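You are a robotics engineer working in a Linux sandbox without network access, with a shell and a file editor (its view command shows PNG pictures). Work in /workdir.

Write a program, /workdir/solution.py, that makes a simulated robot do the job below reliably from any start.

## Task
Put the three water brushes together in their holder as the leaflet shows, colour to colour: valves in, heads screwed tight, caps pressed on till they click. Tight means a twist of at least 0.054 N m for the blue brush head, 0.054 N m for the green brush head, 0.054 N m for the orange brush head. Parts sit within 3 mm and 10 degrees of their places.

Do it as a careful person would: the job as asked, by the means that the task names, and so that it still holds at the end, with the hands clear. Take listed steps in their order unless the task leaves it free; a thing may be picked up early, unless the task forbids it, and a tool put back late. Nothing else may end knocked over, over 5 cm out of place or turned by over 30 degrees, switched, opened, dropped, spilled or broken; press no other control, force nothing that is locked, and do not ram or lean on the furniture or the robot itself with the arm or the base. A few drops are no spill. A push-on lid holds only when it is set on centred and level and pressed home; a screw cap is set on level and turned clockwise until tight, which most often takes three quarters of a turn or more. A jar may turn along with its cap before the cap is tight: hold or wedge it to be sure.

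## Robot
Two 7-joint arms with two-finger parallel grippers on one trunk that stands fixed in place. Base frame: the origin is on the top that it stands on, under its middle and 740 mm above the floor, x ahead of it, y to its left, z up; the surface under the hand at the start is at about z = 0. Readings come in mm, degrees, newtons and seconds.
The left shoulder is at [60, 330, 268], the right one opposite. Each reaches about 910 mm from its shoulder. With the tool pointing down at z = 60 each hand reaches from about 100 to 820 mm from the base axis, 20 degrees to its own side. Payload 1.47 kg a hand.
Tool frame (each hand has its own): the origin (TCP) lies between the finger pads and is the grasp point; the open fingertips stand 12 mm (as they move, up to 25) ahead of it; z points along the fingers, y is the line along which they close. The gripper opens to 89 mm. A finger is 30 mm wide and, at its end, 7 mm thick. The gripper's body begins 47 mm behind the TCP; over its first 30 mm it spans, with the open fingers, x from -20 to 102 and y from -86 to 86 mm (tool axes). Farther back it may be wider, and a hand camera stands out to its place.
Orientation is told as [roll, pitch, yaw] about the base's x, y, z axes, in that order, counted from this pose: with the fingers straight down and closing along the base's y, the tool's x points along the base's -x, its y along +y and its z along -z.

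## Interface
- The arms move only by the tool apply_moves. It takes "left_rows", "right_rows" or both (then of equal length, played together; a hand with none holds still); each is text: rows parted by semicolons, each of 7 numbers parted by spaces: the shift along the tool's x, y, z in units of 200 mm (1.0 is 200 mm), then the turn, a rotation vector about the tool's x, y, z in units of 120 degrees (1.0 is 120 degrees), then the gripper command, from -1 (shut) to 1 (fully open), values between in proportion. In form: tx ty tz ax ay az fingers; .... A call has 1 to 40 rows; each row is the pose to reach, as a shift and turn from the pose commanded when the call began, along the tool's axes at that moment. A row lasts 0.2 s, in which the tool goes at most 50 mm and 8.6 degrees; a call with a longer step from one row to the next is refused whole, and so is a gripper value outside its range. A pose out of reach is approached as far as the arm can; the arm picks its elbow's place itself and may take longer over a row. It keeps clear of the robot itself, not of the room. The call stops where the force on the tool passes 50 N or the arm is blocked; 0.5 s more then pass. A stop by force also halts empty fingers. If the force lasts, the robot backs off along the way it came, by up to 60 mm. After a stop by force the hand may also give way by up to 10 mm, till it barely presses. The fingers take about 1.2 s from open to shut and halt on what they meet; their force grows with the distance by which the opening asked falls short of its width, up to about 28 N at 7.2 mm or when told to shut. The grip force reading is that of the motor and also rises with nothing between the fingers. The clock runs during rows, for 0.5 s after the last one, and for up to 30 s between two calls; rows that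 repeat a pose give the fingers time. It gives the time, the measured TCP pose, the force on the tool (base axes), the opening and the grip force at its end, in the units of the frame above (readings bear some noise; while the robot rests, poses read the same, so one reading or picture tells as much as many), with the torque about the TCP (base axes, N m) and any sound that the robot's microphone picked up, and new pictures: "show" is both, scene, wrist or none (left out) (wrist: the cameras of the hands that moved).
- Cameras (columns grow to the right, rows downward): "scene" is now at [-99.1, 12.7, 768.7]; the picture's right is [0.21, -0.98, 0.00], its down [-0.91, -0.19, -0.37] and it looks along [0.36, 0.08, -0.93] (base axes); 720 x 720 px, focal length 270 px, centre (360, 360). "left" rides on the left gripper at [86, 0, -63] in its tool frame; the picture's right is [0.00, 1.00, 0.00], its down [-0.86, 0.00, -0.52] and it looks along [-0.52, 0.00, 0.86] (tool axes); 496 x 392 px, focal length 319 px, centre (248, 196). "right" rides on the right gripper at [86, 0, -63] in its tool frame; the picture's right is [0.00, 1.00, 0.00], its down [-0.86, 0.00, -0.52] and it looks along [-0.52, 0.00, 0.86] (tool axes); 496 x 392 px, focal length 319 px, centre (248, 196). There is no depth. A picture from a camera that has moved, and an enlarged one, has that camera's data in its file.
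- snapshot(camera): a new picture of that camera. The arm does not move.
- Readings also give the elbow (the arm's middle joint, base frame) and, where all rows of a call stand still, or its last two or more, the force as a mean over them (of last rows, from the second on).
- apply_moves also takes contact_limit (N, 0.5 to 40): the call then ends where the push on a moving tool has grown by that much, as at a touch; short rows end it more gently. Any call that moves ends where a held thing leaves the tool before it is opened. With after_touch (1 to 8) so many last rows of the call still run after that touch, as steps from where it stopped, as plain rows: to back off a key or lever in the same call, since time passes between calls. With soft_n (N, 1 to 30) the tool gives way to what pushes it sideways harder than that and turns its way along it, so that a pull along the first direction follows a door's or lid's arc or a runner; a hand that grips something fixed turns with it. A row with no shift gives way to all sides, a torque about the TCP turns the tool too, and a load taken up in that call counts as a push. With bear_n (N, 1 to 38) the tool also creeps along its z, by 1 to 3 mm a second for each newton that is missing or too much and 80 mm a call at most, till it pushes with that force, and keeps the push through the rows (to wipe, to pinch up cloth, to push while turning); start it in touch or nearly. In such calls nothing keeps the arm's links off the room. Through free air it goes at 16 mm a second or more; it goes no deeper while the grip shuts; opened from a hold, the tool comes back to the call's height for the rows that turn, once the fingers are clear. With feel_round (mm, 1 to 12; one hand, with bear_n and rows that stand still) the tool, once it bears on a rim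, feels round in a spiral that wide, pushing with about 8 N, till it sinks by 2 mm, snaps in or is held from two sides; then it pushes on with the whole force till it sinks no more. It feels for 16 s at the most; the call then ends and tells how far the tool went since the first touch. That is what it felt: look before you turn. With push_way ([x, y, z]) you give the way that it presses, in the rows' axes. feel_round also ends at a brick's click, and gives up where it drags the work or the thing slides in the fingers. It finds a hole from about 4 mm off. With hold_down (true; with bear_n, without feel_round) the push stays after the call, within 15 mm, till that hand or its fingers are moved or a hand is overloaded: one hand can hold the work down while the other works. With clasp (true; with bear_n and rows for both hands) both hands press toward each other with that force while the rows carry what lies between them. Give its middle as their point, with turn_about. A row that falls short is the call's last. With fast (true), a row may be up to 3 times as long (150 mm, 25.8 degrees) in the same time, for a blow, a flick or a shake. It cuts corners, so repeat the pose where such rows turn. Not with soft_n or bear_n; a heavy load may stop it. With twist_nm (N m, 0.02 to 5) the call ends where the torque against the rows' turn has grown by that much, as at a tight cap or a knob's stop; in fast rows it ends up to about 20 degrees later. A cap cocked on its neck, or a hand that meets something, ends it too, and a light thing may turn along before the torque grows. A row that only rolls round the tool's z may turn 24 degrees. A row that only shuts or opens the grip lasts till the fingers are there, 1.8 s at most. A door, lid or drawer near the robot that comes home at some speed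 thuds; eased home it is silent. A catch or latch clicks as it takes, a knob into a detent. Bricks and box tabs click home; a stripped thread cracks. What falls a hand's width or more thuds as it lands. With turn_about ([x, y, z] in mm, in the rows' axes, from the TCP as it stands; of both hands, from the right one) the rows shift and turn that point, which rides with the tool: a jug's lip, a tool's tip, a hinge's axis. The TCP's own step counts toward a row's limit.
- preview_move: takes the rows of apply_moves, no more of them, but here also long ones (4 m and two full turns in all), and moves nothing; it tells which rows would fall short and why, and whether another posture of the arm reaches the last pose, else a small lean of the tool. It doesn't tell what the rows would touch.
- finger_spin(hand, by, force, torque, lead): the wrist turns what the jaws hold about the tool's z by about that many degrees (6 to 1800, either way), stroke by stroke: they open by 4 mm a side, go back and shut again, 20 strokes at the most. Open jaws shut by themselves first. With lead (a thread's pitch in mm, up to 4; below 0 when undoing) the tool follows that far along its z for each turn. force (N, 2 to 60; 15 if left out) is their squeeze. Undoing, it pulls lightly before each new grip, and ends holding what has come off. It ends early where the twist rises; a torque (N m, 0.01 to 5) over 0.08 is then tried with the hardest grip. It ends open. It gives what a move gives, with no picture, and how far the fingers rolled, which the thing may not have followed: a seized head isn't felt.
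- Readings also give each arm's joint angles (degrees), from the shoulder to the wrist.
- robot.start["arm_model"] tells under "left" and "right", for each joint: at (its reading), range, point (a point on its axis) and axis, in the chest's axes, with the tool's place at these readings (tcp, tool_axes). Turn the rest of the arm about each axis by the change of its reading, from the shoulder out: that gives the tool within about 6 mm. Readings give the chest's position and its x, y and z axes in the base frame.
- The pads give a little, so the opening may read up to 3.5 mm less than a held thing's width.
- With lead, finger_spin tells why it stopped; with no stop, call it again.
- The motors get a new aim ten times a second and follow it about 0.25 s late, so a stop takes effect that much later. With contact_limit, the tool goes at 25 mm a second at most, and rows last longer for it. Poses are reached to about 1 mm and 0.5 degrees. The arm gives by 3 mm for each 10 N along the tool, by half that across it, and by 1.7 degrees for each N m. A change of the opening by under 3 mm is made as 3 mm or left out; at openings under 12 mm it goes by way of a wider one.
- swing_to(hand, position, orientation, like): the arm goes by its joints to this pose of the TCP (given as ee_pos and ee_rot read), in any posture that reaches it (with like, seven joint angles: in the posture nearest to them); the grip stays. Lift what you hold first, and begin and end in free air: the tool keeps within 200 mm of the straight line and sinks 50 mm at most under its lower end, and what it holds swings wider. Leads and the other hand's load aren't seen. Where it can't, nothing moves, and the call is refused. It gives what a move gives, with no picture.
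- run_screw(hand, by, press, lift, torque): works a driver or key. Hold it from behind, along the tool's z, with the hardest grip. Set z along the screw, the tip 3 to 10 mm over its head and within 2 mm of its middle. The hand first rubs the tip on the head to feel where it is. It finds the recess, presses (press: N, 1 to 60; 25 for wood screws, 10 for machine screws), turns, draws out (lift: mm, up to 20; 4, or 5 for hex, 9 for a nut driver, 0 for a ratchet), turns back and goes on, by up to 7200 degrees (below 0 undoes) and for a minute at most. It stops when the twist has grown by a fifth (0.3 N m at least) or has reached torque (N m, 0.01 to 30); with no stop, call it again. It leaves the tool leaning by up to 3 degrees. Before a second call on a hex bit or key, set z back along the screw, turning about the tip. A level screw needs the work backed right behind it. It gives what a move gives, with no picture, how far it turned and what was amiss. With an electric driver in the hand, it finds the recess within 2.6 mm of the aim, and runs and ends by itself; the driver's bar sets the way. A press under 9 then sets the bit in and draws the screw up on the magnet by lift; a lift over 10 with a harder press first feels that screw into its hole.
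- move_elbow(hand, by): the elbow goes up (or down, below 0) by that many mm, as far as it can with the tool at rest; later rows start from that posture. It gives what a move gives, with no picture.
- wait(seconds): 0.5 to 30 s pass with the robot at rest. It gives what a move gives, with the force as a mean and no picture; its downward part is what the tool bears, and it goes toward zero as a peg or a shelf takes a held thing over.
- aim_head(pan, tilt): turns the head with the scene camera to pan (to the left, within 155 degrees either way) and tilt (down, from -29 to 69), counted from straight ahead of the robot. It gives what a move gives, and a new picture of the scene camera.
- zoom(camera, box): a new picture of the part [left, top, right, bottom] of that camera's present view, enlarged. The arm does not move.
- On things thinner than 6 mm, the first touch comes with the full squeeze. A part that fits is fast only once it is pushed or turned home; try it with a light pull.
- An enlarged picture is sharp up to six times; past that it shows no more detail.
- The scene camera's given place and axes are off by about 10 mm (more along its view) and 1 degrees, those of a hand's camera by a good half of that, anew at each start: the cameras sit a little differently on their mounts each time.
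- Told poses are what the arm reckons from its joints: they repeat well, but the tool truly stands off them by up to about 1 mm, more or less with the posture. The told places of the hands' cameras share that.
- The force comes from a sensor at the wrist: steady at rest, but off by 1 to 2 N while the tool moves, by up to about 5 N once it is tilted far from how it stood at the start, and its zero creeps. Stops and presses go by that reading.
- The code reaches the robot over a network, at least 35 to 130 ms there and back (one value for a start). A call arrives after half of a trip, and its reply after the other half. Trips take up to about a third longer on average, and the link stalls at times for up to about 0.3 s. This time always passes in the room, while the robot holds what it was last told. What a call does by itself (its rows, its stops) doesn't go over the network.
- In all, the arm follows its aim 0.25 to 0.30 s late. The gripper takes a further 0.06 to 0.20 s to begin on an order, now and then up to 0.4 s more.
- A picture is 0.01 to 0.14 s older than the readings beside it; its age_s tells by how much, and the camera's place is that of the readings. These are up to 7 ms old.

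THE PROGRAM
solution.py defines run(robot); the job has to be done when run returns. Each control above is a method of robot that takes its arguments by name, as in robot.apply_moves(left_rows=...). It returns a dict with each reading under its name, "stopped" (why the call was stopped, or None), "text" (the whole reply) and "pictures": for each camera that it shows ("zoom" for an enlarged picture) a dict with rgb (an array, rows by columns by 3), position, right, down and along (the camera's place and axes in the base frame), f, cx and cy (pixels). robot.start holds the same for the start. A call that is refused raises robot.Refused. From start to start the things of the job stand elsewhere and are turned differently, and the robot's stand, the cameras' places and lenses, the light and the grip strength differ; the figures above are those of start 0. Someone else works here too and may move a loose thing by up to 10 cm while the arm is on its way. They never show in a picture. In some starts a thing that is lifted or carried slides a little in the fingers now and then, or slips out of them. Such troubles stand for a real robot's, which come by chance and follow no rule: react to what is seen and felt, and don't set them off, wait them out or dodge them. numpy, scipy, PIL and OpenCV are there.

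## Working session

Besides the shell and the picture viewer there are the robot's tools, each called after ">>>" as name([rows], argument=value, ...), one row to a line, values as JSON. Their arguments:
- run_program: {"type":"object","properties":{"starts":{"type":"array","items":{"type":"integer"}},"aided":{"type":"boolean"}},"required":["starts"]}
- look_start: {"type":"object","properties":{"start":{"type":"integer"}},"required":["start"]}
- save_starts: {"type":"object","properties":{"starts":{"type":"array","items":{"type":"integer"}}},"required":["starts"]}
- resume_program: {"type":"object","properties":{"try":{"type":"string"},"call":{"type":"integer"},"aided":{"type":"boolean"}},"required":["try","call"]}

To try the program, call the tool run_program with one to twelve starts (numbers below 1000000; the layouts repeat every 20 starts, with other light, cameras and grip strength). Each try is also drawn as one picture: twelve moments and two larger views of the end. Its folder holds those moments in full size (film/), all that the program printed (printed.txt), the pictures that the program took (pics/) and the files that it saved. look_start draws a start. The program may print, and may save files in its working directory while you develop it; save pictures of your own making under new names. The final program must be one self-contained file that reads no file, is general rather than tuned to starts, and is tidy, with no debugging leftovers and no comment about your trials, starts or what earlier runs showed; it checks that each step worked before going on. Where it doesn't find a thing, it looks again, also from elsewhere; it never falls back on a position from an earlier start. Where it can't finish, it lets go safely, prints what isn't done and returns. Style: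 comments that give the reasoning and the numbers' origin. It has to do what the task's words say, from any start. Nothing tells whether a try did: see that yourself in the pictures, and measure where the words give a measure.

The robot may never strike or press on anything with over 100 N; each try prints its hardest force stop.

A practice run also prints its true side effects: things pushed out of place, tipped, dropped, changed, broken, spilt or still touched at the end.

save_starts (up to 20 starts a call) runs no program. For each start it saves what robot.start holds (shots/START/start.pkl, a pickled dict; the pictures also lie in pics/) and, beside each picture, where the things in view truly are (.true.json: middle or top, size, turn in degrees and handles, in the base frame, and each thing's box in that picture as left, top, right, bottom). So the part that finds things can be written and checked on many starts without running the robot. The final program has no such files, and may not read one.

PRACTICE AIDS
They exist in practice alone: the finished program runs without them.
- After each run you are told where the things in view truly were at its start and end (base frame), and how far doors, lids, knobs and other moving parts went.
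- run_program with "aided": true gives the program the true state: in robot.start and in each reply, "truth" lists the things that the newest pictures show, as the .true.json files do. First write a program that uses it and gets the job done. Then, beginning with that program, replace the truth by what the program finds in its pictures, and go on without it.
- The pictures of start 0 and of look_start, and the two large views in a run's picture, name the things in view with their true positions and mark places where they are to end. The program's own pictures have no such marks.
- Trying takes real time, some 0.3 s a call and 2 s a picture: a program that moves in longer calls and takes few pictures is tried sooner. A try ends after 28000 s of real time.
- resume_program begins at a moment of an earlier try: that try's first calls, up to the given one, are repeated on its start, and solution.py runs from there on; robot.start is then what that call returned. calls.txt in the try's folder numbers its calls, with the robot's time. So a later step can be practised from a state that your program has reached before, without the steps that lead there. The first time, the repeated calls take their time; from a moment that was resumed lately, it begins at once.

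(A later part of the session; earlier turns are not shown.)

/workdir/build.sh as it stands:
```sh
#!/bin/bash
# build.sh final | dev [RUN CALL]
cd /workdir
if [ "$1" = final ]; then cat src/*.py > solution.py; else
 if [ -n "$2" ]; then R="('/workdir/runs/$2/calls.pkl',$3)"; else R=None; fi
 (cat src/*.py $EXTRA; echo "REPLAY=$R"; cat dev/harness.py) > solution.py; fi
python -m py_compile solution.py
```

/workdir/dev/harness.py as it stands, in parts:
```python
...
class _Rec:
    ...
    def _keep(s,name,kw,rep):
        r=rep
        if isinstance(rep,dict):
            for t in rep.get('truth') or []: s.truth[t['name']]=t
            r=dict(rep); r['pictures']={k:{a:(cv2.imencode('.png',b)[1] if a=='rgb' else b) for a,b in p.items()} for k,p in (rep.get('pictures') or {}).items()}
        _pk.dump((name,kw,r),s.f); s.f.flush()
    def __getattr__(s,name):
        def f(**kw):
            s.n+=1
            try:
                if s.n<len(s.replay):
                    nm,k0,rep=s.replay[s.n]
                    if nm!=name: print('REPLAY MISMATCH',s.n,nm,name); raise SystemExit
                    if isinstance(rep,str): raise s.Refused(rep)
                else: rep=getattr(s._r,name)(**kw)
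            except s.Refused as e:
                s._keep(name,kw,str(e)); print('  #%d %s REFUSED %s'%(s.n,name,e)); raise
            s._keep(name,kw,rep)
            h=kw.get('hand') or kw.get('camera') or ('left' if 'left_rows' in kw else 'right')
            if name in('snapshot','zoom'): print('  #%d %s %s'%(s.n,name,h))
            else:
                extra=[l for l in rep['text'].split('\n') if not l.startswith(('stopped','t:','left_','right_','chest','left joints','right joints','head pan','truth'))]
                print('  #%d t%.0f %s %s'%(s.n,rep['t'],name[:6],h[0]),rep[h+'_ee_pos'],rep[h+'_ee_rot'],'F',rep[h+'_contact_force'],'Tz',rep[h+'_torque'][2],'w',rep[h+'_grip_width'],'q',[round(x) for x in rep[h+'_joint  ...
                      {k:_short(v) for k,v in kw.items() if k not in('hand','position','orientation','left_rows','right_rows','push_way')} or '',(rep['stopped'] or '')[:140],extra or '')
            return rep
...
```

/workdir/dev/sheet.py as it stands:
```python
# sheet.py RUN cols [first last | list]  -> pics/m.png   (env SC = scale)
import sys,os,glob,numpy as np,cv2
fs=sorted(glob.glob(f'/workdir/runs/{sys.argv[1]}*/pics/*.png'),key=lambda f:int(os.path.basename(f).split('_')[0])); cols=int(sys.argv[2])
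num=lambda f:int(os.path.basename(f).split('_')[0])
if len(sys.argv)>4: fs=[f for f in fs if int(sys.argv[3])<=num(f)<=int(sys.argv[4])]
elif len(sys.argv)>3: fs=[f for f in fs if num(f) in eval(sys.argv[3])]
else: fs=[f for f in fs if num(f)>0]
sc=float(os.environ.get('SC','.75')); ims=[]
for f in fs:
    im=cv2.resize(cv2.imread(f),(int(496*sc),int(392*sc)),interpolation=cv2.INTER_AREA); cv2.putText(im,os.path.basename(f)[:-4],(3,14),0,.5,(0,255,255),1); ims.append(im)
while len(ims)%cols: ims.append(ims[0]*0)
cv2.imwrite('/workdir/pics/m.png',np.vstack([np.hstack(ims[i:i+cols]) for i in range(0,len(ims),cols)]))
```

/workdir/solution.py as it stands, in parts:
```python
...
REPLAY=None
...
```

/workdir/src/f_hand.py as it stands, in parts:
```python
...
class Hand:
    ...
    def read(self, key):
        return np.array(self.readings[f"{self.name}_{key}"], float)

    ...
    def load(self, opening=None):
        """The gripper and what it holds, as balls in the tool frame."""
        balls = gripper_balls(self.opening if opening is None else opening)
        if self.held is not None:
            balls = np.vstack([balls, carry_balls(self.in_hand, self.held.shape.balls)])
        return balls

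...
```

>>> run_program(starts=[10,11,12,13,14,15,16,17,18,19], aided=true)

```text
start 10: the program ran to its end; ended at 42 s after 49 calls; force stops 0; side effects: none; picture: runs/014_start10/film.png
truly, at the start (base frame, mm): blue brush barrel middle [342.0, 350.0, 8.0], turned -106.0 degrees; flow valve middle [230.0, 252.0, 9.0], turned 160.0 degrees; green brush barrel middle [393.0, 415.0, 8.0], turned -65.0 degrees; flow valve middle [360.0, -208.0, 9.0], turned 119.0 degrees; orange brush barrel middle [271.0, 185.0, 8.0], turned -65.0 degrees; flow valve middle [429.0, 154.0, 9.0], turned -163.0 degrees; blue brush head middle [309.0, 106.0, 8.0], turned -105.0 degrees; blue brush cap middle [267.0, 49.0, 10.0], turned -114.0 degrees; green brush head middle [245.0, -25.0, 8.0], turned 160.0 degrees; green brush cap middle [231.0, -98.0, 10.0], turned -48.0 degrees; orange brush head middle [369.0, 19.0, 8.0], turned -125.0 degrees; orange brush cap middle [437.0, 60.0, 10.0], turned 145.0 degrees; peg board middle [345.0, -75.0, 11.0], turned -90.0 degrees; water brush leaflet middle [608.0, 180.0, 133.0], turned -81.0 degrees; palette disc middle [385.0, -378.0, 18.0], turned -90.0 degrees
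truly, at the end (base frame, mm): blue brush barrel middle [342.0, 350.0, 8.0], turned -106.0 degrees; flow valve middle [230.0, 252.0, 9.0], turned 160.0 degrees; green brush barrel middle [393.0, 415.0, 8.0], turned -65.0 degrees; flow valve middle [360.0, -208.0, 9.0], turned 119.0 degrees; orange brush barrel middle [271.0, 185.0, 8.0], turned -65.0 degrees; flow valve middle [429.0, 154.0, 9.0], turned -163.0 degrees; blue brush head middle [309.0, 106.0, 8.0], turned -105.0 degrees; blue brush cap middle [267.0, 49.0, 10.0], turned -114.0 degrees; green brush head middle [245.0, -25.0, 8.0], turned 160.0 degrees; green brush cap middle [231.0, -98.0, 10.0], turned -48.0 degrees; orange brush head middle [369.0, 19.0, 8.0], turned -125.0 degrees; orange brush cap middle [437.0, 60.0, 10.0], turned 145.0 degrees; peg board middle [345.0, -75.0, 11.0], turned -90.0 degrees; palette disc middle [385.0, -378.0, 18.0], turned -90.0 degrees
cpu 5

start 11: the program ran to its end; ended at 36 s after 45 calls; force stops 0; side effects: none; picture: runs/014_start11/film.png
truly, at the start (base frame, mm): blue brush barrel middle [256.0, 244.0, 8.0], turned -84.0 degrees; flow valve middle [431.0, 178.0, 9.0], turned -109.0 degrees; green brush barrel middle [325.0, 409.0, 8.0], turned -103.0 degrees; flow valve middle [459.0, -9.0, 9.0], turned -139.0 degrees; orange brush barrel middle [412.0, 329.0, 8.0], turned -68.0 degrees; flow valve middle [293.0, 185.0, 9.0], turned 158.0 degrees; blue brush head middle [311.0, -198.0, 8.0], turned -36.0 degrees; blue brush cap middle [413.0, 81.0, 10.0], turned 161.0 degrees; green brush head middle [422.0, -207.0, 8.0], turned -59.0 degrees; green brush cap middle [236.0, -37.0, 24.0], turned 147.0 degrees; orange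 brush head middle [484.0, 72.0, 8.0], turned 16.0 degrees; orange brush cap middle [355.0, -212.0, 10.0], turned -105.0 degrees; peg board middle [270.0, 20.0, 11.0], turned -74.0 degrees; water brush leaflet middle [629.0, 178.0, 133.0], turned -89.0 degrees; palette disc middle [385.0, -378.0, 18.0], turned -90.0 degrees
truly, at the end (base frame, mm): blue brush barrel middle [256.0, 244.0, 8.0], turned -84.0 degrees; flow valve middle [431.0, 178.0, 9.0], turned -109.0 degrees; green brush barrel middle [325.0, 409.0, 8.0], turned -103.0 degrees; flow valve middle [459.0, -9.0, 9.0], turned -139.0 degrees; orange brush barrel middle [412.0, 329.0, 8.0], turned -68.0 degrees; flow valve middle [293.0, 185.0, 9.0], turned 158.0 degrees; blue brush head middle [311.0, -198.0, 8.0], turned -36.0 degrees; blue brush cap middle [413.0, 81.0, 10.0], turned 161.0 degrees; green brush head middle [422.0, -207.0, 8.0], turned -59.0 degrees; green brush cap middle [236.0, -37.0, 24.0], turned 147.0 degrees; orange brush head middle [484.0, 72.0, 8.0], turned 16.0 degrees; orange brush cap middle [355.0, -212.0, 10.0], turned -105.0 degrees; peg board middle [270.0, 20.0, 11.0], turned -74.0 degrees; palette disc middle [385.0, -378.0, 18.0], turned -90.0 degrees
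cpu 5

start 12: the program ran to its end; ended at 35 s after 45 calls; force stops 0; side effects: none; picture: runs/014_start12/film.png
truly, at the start (base frame, mm): blue brush barrel middle [309.0, 395.0, 8.0], turned -100.0 degrees; flow valve middle [381.0, 246.0, 9.0], turned 10.0 degrees; green brush barrel middle [319.0, 481.0, 8.0], turned -56.0 degrees; flow valve middle [315.0, -175.0, 9.0], turned 90.0 degrees; orange brush barrel middle [202.0, 353.0, 8.0], turned -89.0 degrees; flow valve middle [366.0, 189.0, 9.0], turned 45.0 degrees; blue brush head middle [133.0, -124.0, 8.0], turned -146.0 degrees; blue brush cap middle [419.0, -21.0, 10.0], turned -88.0 degrees; green brush head middle [296.0, 291.0, 9.0], turned 81.0 degrees; green brush cap middle [391.0, 101.0, 10.0], turned -28.0 degrees; orange brush head middle [445.0, 145.0, 8.0], turned -175.0 degrees; orange brush cap middle [101.0, -59.0, 10.0], turned 113.0 degrees; water brush leaflet middle [577.0, 232.0, 133.0], turned -90.0 degrees; peg board middle [227.0, -49.0, 11.0], turned -108.0 degrees; palette disc middle [335.0, -328.0, 18.0], turned -90.0 degrees
truly, at the end (base frame, mm): blue brush barrel middle [309.0, 395.0, 8.0], turned -100.0 degrees; flow valve middle [381.0, 246.0, 9.0], turned 10.0 degrees; green brush barrel middle [319.0, 481.0, 8.0], turned -56.0 degrees; flow valve middle [315.0, -175.0, 9.0], turned 90.0 degrees; orange brush barrel middle [202.0, 353.0, 8.0], turned -89.0 degrees; flow valve middle [366.0, 189.0, 9.0], turned 45.0 degrees; blue brush head middle [133.0, -124.0, 8.0], turned -146.0 degrees; blue brush cap middle [419.0, -21.0, 10.0], turned -88.0 degrees; green brush head middle [296.0, 291.0, 9.0], turned 81.0 degrees; green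 brush cap middle [391.0, 101.0, 10.0], turned -28.0 degrees; orange brush head middle [445.0, 145.0, 8.0], turned -175.0 degrees; orange brush cap middle [101.0, -59.0, 10.0], turned 113.0 degrees; peg board middle [227.0, -49.0, 11.0], turned -108.0 degrees; palette disc middle [335.0, -328.0, 18.0], turned -90.0 degrees
cpu 5

start 13: the program ran to its end; ended at 32 s after 45 calls; force stops 0; side effects: none; picture: runs/014_start13/film.png
truly, at the start (base frame, mm): blue brush barrel middle [310.0, 343.0, 8.0], turned -99.0 degrees; flow valve middle [267.0, 207.0, 9.0], turned -110.0 degrees; green brush barrel middle [352.0, 415.0, 8.0], turned -99.0 degrees; flow valve middle [452.0, 211.0, 9.0], turned -68.0 degrees; orange brush barrel middle [412.0, 285.0, 8.0], turned -100.0 degrees; blue brush head middle [238.0, 89.0, 8.0], turned 35.0 degrees; blue brush cap middle [208.0, 43.0, 10.0], turned -60.0 degrees; green brush head middle [472.0, 108.0, 8.0], turned 69.0 degrees; green brush cap middle [420.0, 85.0, 10.0], turned 98.0 degrees; orange brush head middle [319.0, 110.0, 8.0], turned 23.0 degrees; orange brush cap middle [207.0, 157.0, 10.0], turned 4.0 degrees; water brush leaflet middle [618.0, 125.0, 133.0], turned -91.0 degrees; peg board middle [345.0, -75.0, 11.0], turned -90.0 degrees
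truly, at the end (base frame, mm): blue brush barrel middle [310.0, 343.0, 8.0], turned -99.0 degrees; flow valve middle [267.0, 207.0, 9.0], turned -110.0 degrees; green brush barrel middle [352.0, 415.0, 8.0], turned -99.0 degrees; flow valve middle [452.0, 211.0, 9.0], turned -68.0 degrees; orange brush barrel middle [412.0, 285.0, 8.0], turned -100.0 degrees; flow valve middle [267.0, -192.0, 9.0], turned 58.0 degrees; blue brush head middle [238.0, 89.0, 8.0], turned 35.0 degrees; blue brush cap middle [208.0, 43.0, 10.0], turned -60.0 degrees; green brush head middle [472.0, 108.0, 8.0], turned 69.0 degrees; green brush cap middle [420.0, 85.0, 10.0], turned 98.0 degrees; orange brush head middle [319.0, 110.0, 8.0], turned 23.0 degrees; orange brush cap middle [207.0, 157.0, 10.0], turned 4.0 degrees; peg board middle [345.0, -75.0, 11.0], turned -90.0 degrees; palette disc middle [385.0, -378.0, 18.0], turned -90.0 degrees
cpu 4

start 14: the program ran to its end; ended at 36 s after 49 calls; force stops 0; side effects: none; picture: runs/014_start14/film.png
truly, at the start (base frame, mm): blue brush barrel middle [190.0, 350.0, 8.0], turned -103.0 degrees; flow valve middle [86.0, 154.0, 9.0], turned -56.0 degrees; green brush barrel middle [295.0, 419.0, 8.0], turned -86.0 degrees; flow valve middle [319.0, 58.0, 9.0], turned -140.0 degrees; orange brush barrel middle [175.0, 299.0, 8.0], turned -97.0 degrees; flow valve middle [319.0, 158.0, 9.0], turned 15.0 degrees; blue brush head middle [112.0, -177.0, 8.0], turned -131.0 degrees; blue brush cap middle [397.0, 25.0, 10.0], turned 22.0 degrees; green brush head middle [147.0, 150.0, 8.0], turned -177.0 degrees; green brush cap middle [151.0, 41.0, 10.0], turned 85.0 degrees; orange brush head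 middle [201.0, -215.0, 8.0], turned -109.0 degrees; orange brush cap middle [158.0, 198.0, 10.0], turned 15.0 degrees; water brush leaflet middle [531.0, 190.0, 133.0], turned -90.0 degrees; peg board middle [245.0, -75.0, 11.0], turned -90.0 degrees
truly, at the end (base frame, mm): blue brush barrel middle [190.0, 350.0, 8.0], turned -103.0 degrees; flow valve middle [86.0, 154.0, 9.0], turned -56.0 degrees; green brush barrel middle [295.0, 419.0, 8.0], turned -86.0 degrees; flow valve middle [319.0, 58.0, 9.0], turned -140.0 degrees; orange brush barrel middle [175.0, 299.0, 8.0], turned -97.0 degrees; flow valve middle [319.0, 158.0, 9.0], turned 15.0 degrees; blue brush head middle [112.0, -177.0, 8.0], turned -131.0 degrees; blue brush cap middle [397.0, 25.0, 10.0], turned 22.0 degrees; green brush head middle [147.0, 150.0, 8.0], turned -177.0 degrees; green brush cap middle [151.0, 41.0, 10.0], turned 85.0 degrees; orange brush head middle [201.0, -215.0, 8.0], turned -109.0 degrees; orange brush cap middle [158.0, 198.0, 10.0], turned 15.0 degrees; peg board middle [245.0, -75.0, 11.0], turned -90.0 degrees; palette disc middle [285.0, -378.0, 18.0], turned -90.0 degrees
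cpu 4

start 15: the program ran to its end; ended at 37 s after 45 calls; force stops 0; side effects: none; picture: runs/014_start15/film.png
truly, at the start (base frame, mm): blue brush barrel middle [239.0, 255.0, 8.0], turned -93.0 degrees; flow valve middle [433.0, -165.0, 9.0], turned -73.0 degrees; green brush barrel middle [273.0, 416.0, 8.0], turned -64.0 degrees; flow valve middle [360.0, -65.0, 9.0], turned 60.0 degrees; orange brush barrel middle [273.0, 329.0, 8.0], turned -116.0 degrees; flow valve middle [436.0, 85.0, 9.0], turned -12.0 degrees; blue brush head middle [413.0, 183.0, 8.0], turned -168.0 degrees; blue brush cap middle [455.0, 163.0, 10.0], turned -173.0 degrees; green brush head middle [197.0, -47.0, 22.0], turned 143.0 degrees; green brush cap middle [322.0, 132.0, 10.0], turned -15.0 degrees; orange brush head middle [222.0, 186.0, 8.0], turned -140.0 degrees; orange brush cap middle [113.0, -104.0, 10.0], turned -148.0 degrees; water brush leaflet middle [609.0, 185.0, 133.0], turned -90.0 degrees; peg board middle [229.0, -47.0, 11.0], turned -114.0 degrees
truly, at the end (base frame, mm): blue brush barrel middle [239.0, 255.0, 8.0], turned -93.0 degrees; flow valve middle [433.0, -165.0, 9.0], turned -73.0 degrees; green brush barrel middle [273.0, 416.0, 8.0], turned -64.0 degrees; flow valve middle [360.0, -65.0, 9.0], turned 60.0 degrees; orange brush barrel middle [273.0, 329.0, 8.0], turned -116.0 degrees; flow valve middle [436.0, 85.0, 9.0], turned -12.0 degrees; blue brush head middle [413.0, 183.0, 8.0], turned -168.0 degrees; blue brush cap middle [455.0, 163.0, 10.0], turned -173.0 degrees; green brush head middle [197.0, -47.0, 22.0], turned 143.0 degrees; green brush cap middle [322.0, 132.0, 10.0], turned -15.0 degrees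; orange brush head middle [222.0, 186.0, 8.0], turned -140.0 degrees; orange brush cap middle [113.0, -104.0, 10.0], turned -148.0 degrees; peg board middle [229.0, -47.0, 11.0], turned -114.0 degrees; palette disc middle [385.0, -378.0, 18.0], turned -90.0 degrees
cpu 5

start 16: the program ran to its end; ended at 33 s after 43 calls; force stops 0; side effects: none; picture: runs/014_start16/film.png
truly, at the start (base frame, mm): blue brush barrel middle [262.0, 394.0, 8.0], turned -98.0 degrees; flow valve middle [339.0, 274.0, 9.0], turned 82.0 degrees; flow valve middle [359.0, 87.0, 9.0], turned 0.0 degrees; orange brush barrel middle [243.0, 348.0, 8.0], turned -86.0 degrees; blue brush head middle [207.0, 147.0, 8.0], turned -175.0 degrees; blue brush cap middle [234.0, 297.0, 10.0], turned 158.0 degrees; green brush head middle [206.0, 202.0, 8.0], turned 138.0 degrees; green brush cap middle [205.0, -62.0, 24.0], turned 100.0 degrees; orange brush head middle [143.0, -139.0, 8.0], turned -136.0 degrees; orange brush cap middle [293.0, 303.0, 10.0], turned -159.0 degrees; water brush leaflet middle [506.0, 209.0, 133.0], turned -86.0 degrees; peg board middle [181.0, -34.0, 11.0], turned -91.0 degrees
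truly, at the end (base frame, mm): blue brush barrel middle [262.0, 394.0, 8.0], turned -98.0 degrees; flow valve middle [339.0, 274.0, 9.0], turned 82.0 degrees; green brush barrel middle [137.0, 463.0, 8.0], turned -107.0 degrees; flow valve middle [359.0, 87.0, 9.0], turned 0.0 degrees; orange brush barrel middle [243.0, 348.0, 8.0], turned -86.0 degrees; flow valve middle [293.0, -132.0, 9.0], turned -19.0 degrees; blue brush head middle [207.0, 147.0, 8.0], turned -175.0 degrees; blue brush cap middle [234.0, 297.0, 10.0], turned 158.0 degrees; green brush head middle [206.0, 202.0, 8.0], turned 138.0 degrees; green brush cap middle [205.0, -62.0, 24.0], turned 100.0 degrees; orange brush head middle [143.0, -139.0, 8.0], turned -136.0 degrees; orange brush cap middle [293.0, 303.0, 10.0], turned -159.0 degrees; peg board middle [181.0, -34.0, 11.0], turned -91.0 degrees; palette disc middle [285.0, -328.0, 18.0], turned -90.0 degrees
cpu 4

start 17: the program ran to its end; ended at 33 s after 47 calls; force stops 0; side effects: none; picture: runs/014_start17/film.png
truly, at the start (base frame, mm): blue brush barrel middle [351.0, 346.0, 8.0], turned -81.0 degrees; flow valve middle [326.0, 238.0, 9.0], turned 10.0 degrees; green brush barrel middle [404.0, 443.0, 8.0], turned -73.0 degrees; flow valve middle [229.0, 78.0, 9.0], turned 43.0 degrees; orange brush barrel middle [322.0, 283.0, 8.0], turned -76.0 degrees; flow valve middle [177.0, 61.0, 9.0], turned 90.0 degrees; blue brush head middle [278.0, 62.0, 8.0], turned 6.0 degrees; blue brush cap middle [262.0, 200.0, 10.0], turned -53.0 degrees; green brush head middle [432.0, 251.0, 8.0], turned 36.0 degrees; green brush cap middle [437.0, 171.0, 10.0], turned 120.0 degrees; orange brush head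 middle [236.0, -177.0, 8.0], turned -153.0 degrees; orange brush cap middle [308.0, 164.0, 10.0], turned 107.0 degrees; water brush leaflet middle [582.0, 82.0, 133.0], turned -88.0 degrees; peg board middle [315.0, -84.0, 11.0], turned -86.0 degrees
truly, at the end (base frame, mm): blue brush barrel middle [351.0, 346.0, 8.0], turned -81.0 degrees; flow valve middle [326.0, 238.0, 9.0], turned 10.0 degrees; green brush barrel middle [404.0, 443.0, 8.0], turned -73.0 degrees; flow valve middle [229.0, 78.0, 9.0], turned 43.0 degrees; orange brush barrel middle [322.0, 283.0, 8.0], turned -76.0 degrees; flow valve middle [177.0, 61.0, 9.0], turned 90.0 degrees; blue brush head middle [278.0, 62.0, 8.0], turned 6.0 degrees; blue brush cap middle [262.0, 200.0, 10.0], turned -53.0 degrees; green brush head middle [432.0, 251.0, 8.0], turned 36.0 degrees; green brush cap middle [437.0, 171.0, 10.0], turned 120.0 degrees; orange brush head middle [236.0, -177.0, 8.0], turned -153.0 degrees; orange brush cap middle [308.0, 164.0, 10.0], turned 107.0 degrees; peg board middle [315.0, -84.0, 11.0], turned -86.0 degrees; water brush leaflet middle [582.0, 82.0, 133.0], turned -88.0 degrees; palette disc middle [385.0, -378.0, 18.0], turned -90.0 degrees
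cpu 4

start 18: the program ran to its end; ended at 39 s after 44 calls; force stops 0; side effects: none; picture: runs/014_start18/film.png
truly, at the start (base frame, mm): blue brush barrel middle [268.0, 252.0, 8.0], turned -86.0 degrees; flow valve middle [370.0, -220.0, 9.0], turned -129.0 degrees; green brush barrel middle [435.0, 350.0, 8.0], turned -53.0 degrees; flow valve middle [232.0, -65.0, 9.0], turned -113.0 degrees; orange brush barrel middle [439.0, 213.0, 8.0], turned -67.0 degrees; flow valve middle [330.0, -215.0, 9.0], turned 120.0 degrees; blue brush head middle [482.0, 54.0, 8.0], turned 15.0 degrees; blue brush cap middle [474.0, -108.0, 10.0], turned -143.0 degrees; green brush head middle [463.0, 192.0, 8.0], turned -24.0 degrees; green brush cap middle [217.0, -168.0, 10.0], turned -164.0 degrees; orange brush head middle [222.0, 180.0, 8.0], turned -162.0 degrees; orange brush cap middle [238.0, -118.0, 10.0], turned -8.0 degrees; peg board middle [345.0, -75.0, 11.0], turned -90.0 degrees; water brush leaflet middle [635.0, 101.0, 133.0], turned -93.0 degrees; palette disc middle [385.0, -378.0, 18.0], turned -90.0 degrees
truly, at the end (base frame, mm): blue brush barrel middle [268.0, 252.0, 8.0], turned -86.0 degrees; flow valve middle [370.0, -220.0, 9.0], turned -129.0 degrees; green brush barrel middle [435.0, 350.0, 8.0], turned -53.0 degrees; flow valve middle [232.0, -65.0, 9.0], turned -113.0 degrees; orange brush barrel middle [439.0, 213.0, 8.0], turned -67.0 degrees; flow valve middle [330.0, -215.0, 9.0], turned 120.0 degrees; blue brush head middle [482.0, 54.0, 8.0], turned 15.0 degrees; blue brush cap middle [474.0, -108.0, 10.0], turned -143.0 degrees; green brush head middle [463.0, 192.0, 8.0], turned -24.0 degrees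; green brush cap middle [217.0, -168.0, 10.0], turned -164.0 degrees; orange brush head middle [222.0, 180.0, 8.0], turned -162.0 degrees; orange brush cap middle [238.0, -118.0, 10.0], turned -8.0 degrees; peg board middle [345.0, -75.0, 11.0], turned -90.0 degrees; palette disc middle [385.0, -378.0, 18.0], turned -90.0 degrees
cpu 5

start 19: the program ran to its end; ended at 32 s after 45 calls; force stops 0; side effects: none; picture: runs/014_start19/film.png
truly, at the start (base frame, mm): blue brush barrel middle [435.0, 327.0, 8.0], turned -124.0 degrees; flow valve middle [316.0, 229.0, 9.0], turned 95.0 degrees; green brush barrel middle [352.0, 439.0, 8.0], turned -76.0 degrees; flow valve middle [217.0, 193.0, 9.0], turned 159.0 degrees; orange brush barrel middle [410.0, 289.0, 8.0], turned -119.0 degrees; flow valve middle [260.0, 91.0, 9.0], turned 177.0 degrees; blue brush head middle [471.0, -13.0, 8.0], turned 64.0 degrees; blue brush cap middle [486.0, 78.0, 10.0], turned -150.0 degrees; green brush head middle [210.0, -43.0, 8.0], turned -71.0 degrees; green brush cap middle [246.0, -177.0, 10.0], turned 21.0 degrees; orange brush head middle [328.0, -213.0, 8.0], turned 74.0 degrees; orange brush cap middle [483.0, 273.0, 10.0], turned -86.0 degrees; peg board middle [335.0, -79.0, 11.0], turned -89.0 degrees; water brush leaflet middle [632.0, 123.0, 133.0], turned -93.0 degrees; palette disc middle [385.0, -378.0, 18.0], turned -90.0 degrees
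truly, at the end (base frame, mm): blue brush barrel middle [435.0, 327.0, 8.0], turned -124.0 degrees; flow valve middle [316.0, 229.0, 9.0], turned 95.0 degrees; green brush barrel middle [352.0, 439.0, 8.0], turned -76.0 degrees; flow valve middle [217.0, 193.0, 9.0], turned 159.0 degrees; orange brush barrel middle [410.0, 289.0, 8.0], turned -119.0 degrees; flow valve middle [260.0, 91.0, 9.0], turned 177.0 degrees; blue brush head middle [471.0, -13.0, 8.0], turned 64.0 degrees; blue brush cap middle [486.0, 78.0, 10.0], turned -150.0 degrees; green brush head middle [210.0, -43.0, 8.0], turned -71.0 degrees; green brush cap middle [246.0, -177.0, 10.0], turned 21.0 degrees; orange brush head middle [328.0, -213.0, 8.0], turned 74.0 degrees; orange brush cap middle [483.0, 273.0, 10.0], turned -86.0 degrees; peg board middle [335.0, -79.0, 11.0], turned -89.0 degrees; palette disc middle [385.0, -378.0, 18.0], turned -90.0 degrees
cpu 5
```

```bash
cd /workdir
cat > dev/data.py <<'EOF'
import glob,pickle,numpy as np,cv2,os
SRC=''.join(open(f).read() for f in sorted(glob.glob('/workdir/src/*.py')))
exec(SRC)
np.set_printoptions(precision=2,suppress=True,linewidth=190)
def load_calls(path):
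    out=[]
    with open(path,'rb') as f:
        while True:
            try: c=pickle.load(f)
            except Exception: break
            if isinstance(c[2],dict):
                for p in c[2]['pictures'].values(): p['rgb']=cv2.imdecode(p['rgb'],1)
            out.append(c)
    return out
def survey(n):
    C=load_calls(f'/workdir/runs/0{13 if n<10 else 14}_start{n}/calls.pkl'); wide=[];zoom=[];truth={}; rd=dict(C[0][2])
    for name,kw,r in C:
        if not isinstance(r,dict): continue
        rd.update(r)
        for t in r.get('truth') or []: truth[(t['name'],*np.round(np.array(t['centre'][:2])/1))]=t
        if name=='snapshot': wide.append((kw['camera'],r['pictures'][kw['camera']],dict(rd)))
        if name=='zoom': zoom.append((kw['camera'],r['pictures']['zoom'],dict(rd)))
    T=[]
    for t in truth.values():
        if not any(u['name']==t['name'] and np.linalg.norm(np.subtract(u['centre'],t['centre']))<9 for u in T): T.append(t)
    return C[0][2],wide,zoom,T
EOF
cat > dev/t1.py <<'EOF'
exec(open('/workdir/dev/data.py').read())
import sys
ims=[]
for n in eval(sys.argv[1]):
    st,wide,zoom,T=survey(n)
    xs=np.arange(560,20,-1.25); ys=np.arange(520,-320,-1.25); X,Y=np.meshgrid(xs,ys,indexing='ij'); P=np.stack([X,Y,X*0+8],-1)
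    best=np.zeros(X.shape+(3,),'u1'); sc=np.full(X.shape,1e9)
    for h,p,rd in wide:
        d=(P-p['position'])@np.array([p['right'],p['down'],p['along']]).T; u=(d[...,:2]/d[...,2:]*p['f']+[p['cx']-.5,p['cy']-.5]).astype('f4')
        ok=(u[...,0]>0)&(u[...,0]<495)&(u[...,1]>0)&(u[...,1]<391)&~((u[...,1]>275)&(np.abs(u[...,0]-248)>120))
        s=np.where(ok,np.linalg.norm(P-p['position'],axis=-1),1e9); im=cv2.remap(p['rgb'],u[...,0],u[...,1],cv2.INTER_CUBIC)
        m=s<sc; best[m]=im[m]; sc[m]=s[m]
    cv2.putText(best,str(n),(3,20),0,.8,(255,255,0),2); ims.append(best)
while len(ims)%3: ims.append(ims[0]*0)
cv2.imwrite('/workdir/pics/m.png',np.vstack([np.hstack(ims[i:i+3]) for i in range(0,len(ims),3)])[...,::-1])
EOF
python dev/t1.py "[0,1,2,4,5,6,7,8,9]"
```

```text
(no output)
```

View /workdir/pics/m.png

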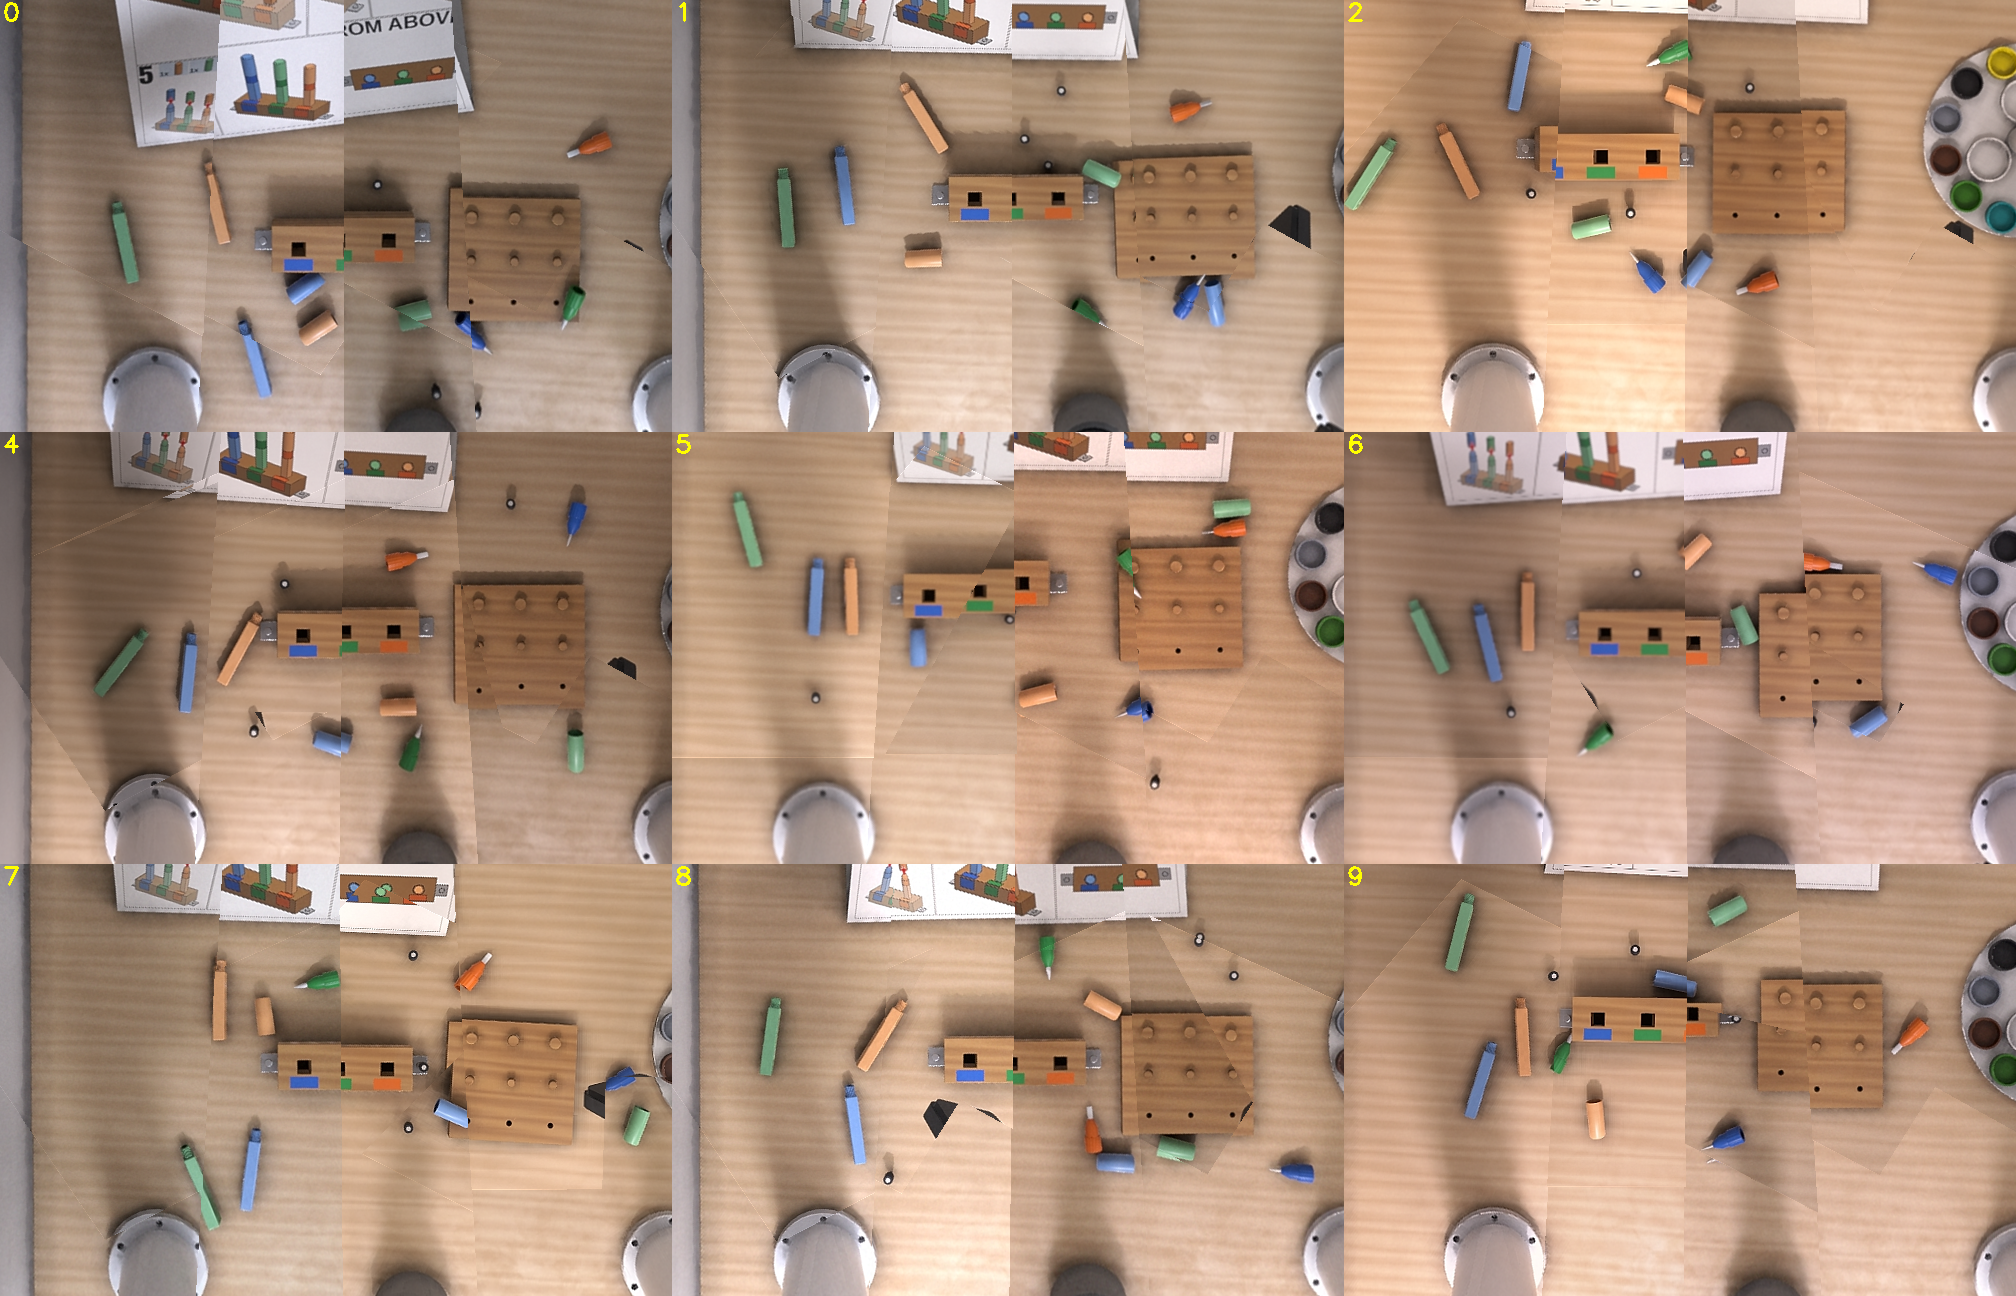

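```bash
cd /workdir && python dev/t1.py "[10,11,12,13,14,15,16,18,19]"
```

```text
(no output)
```

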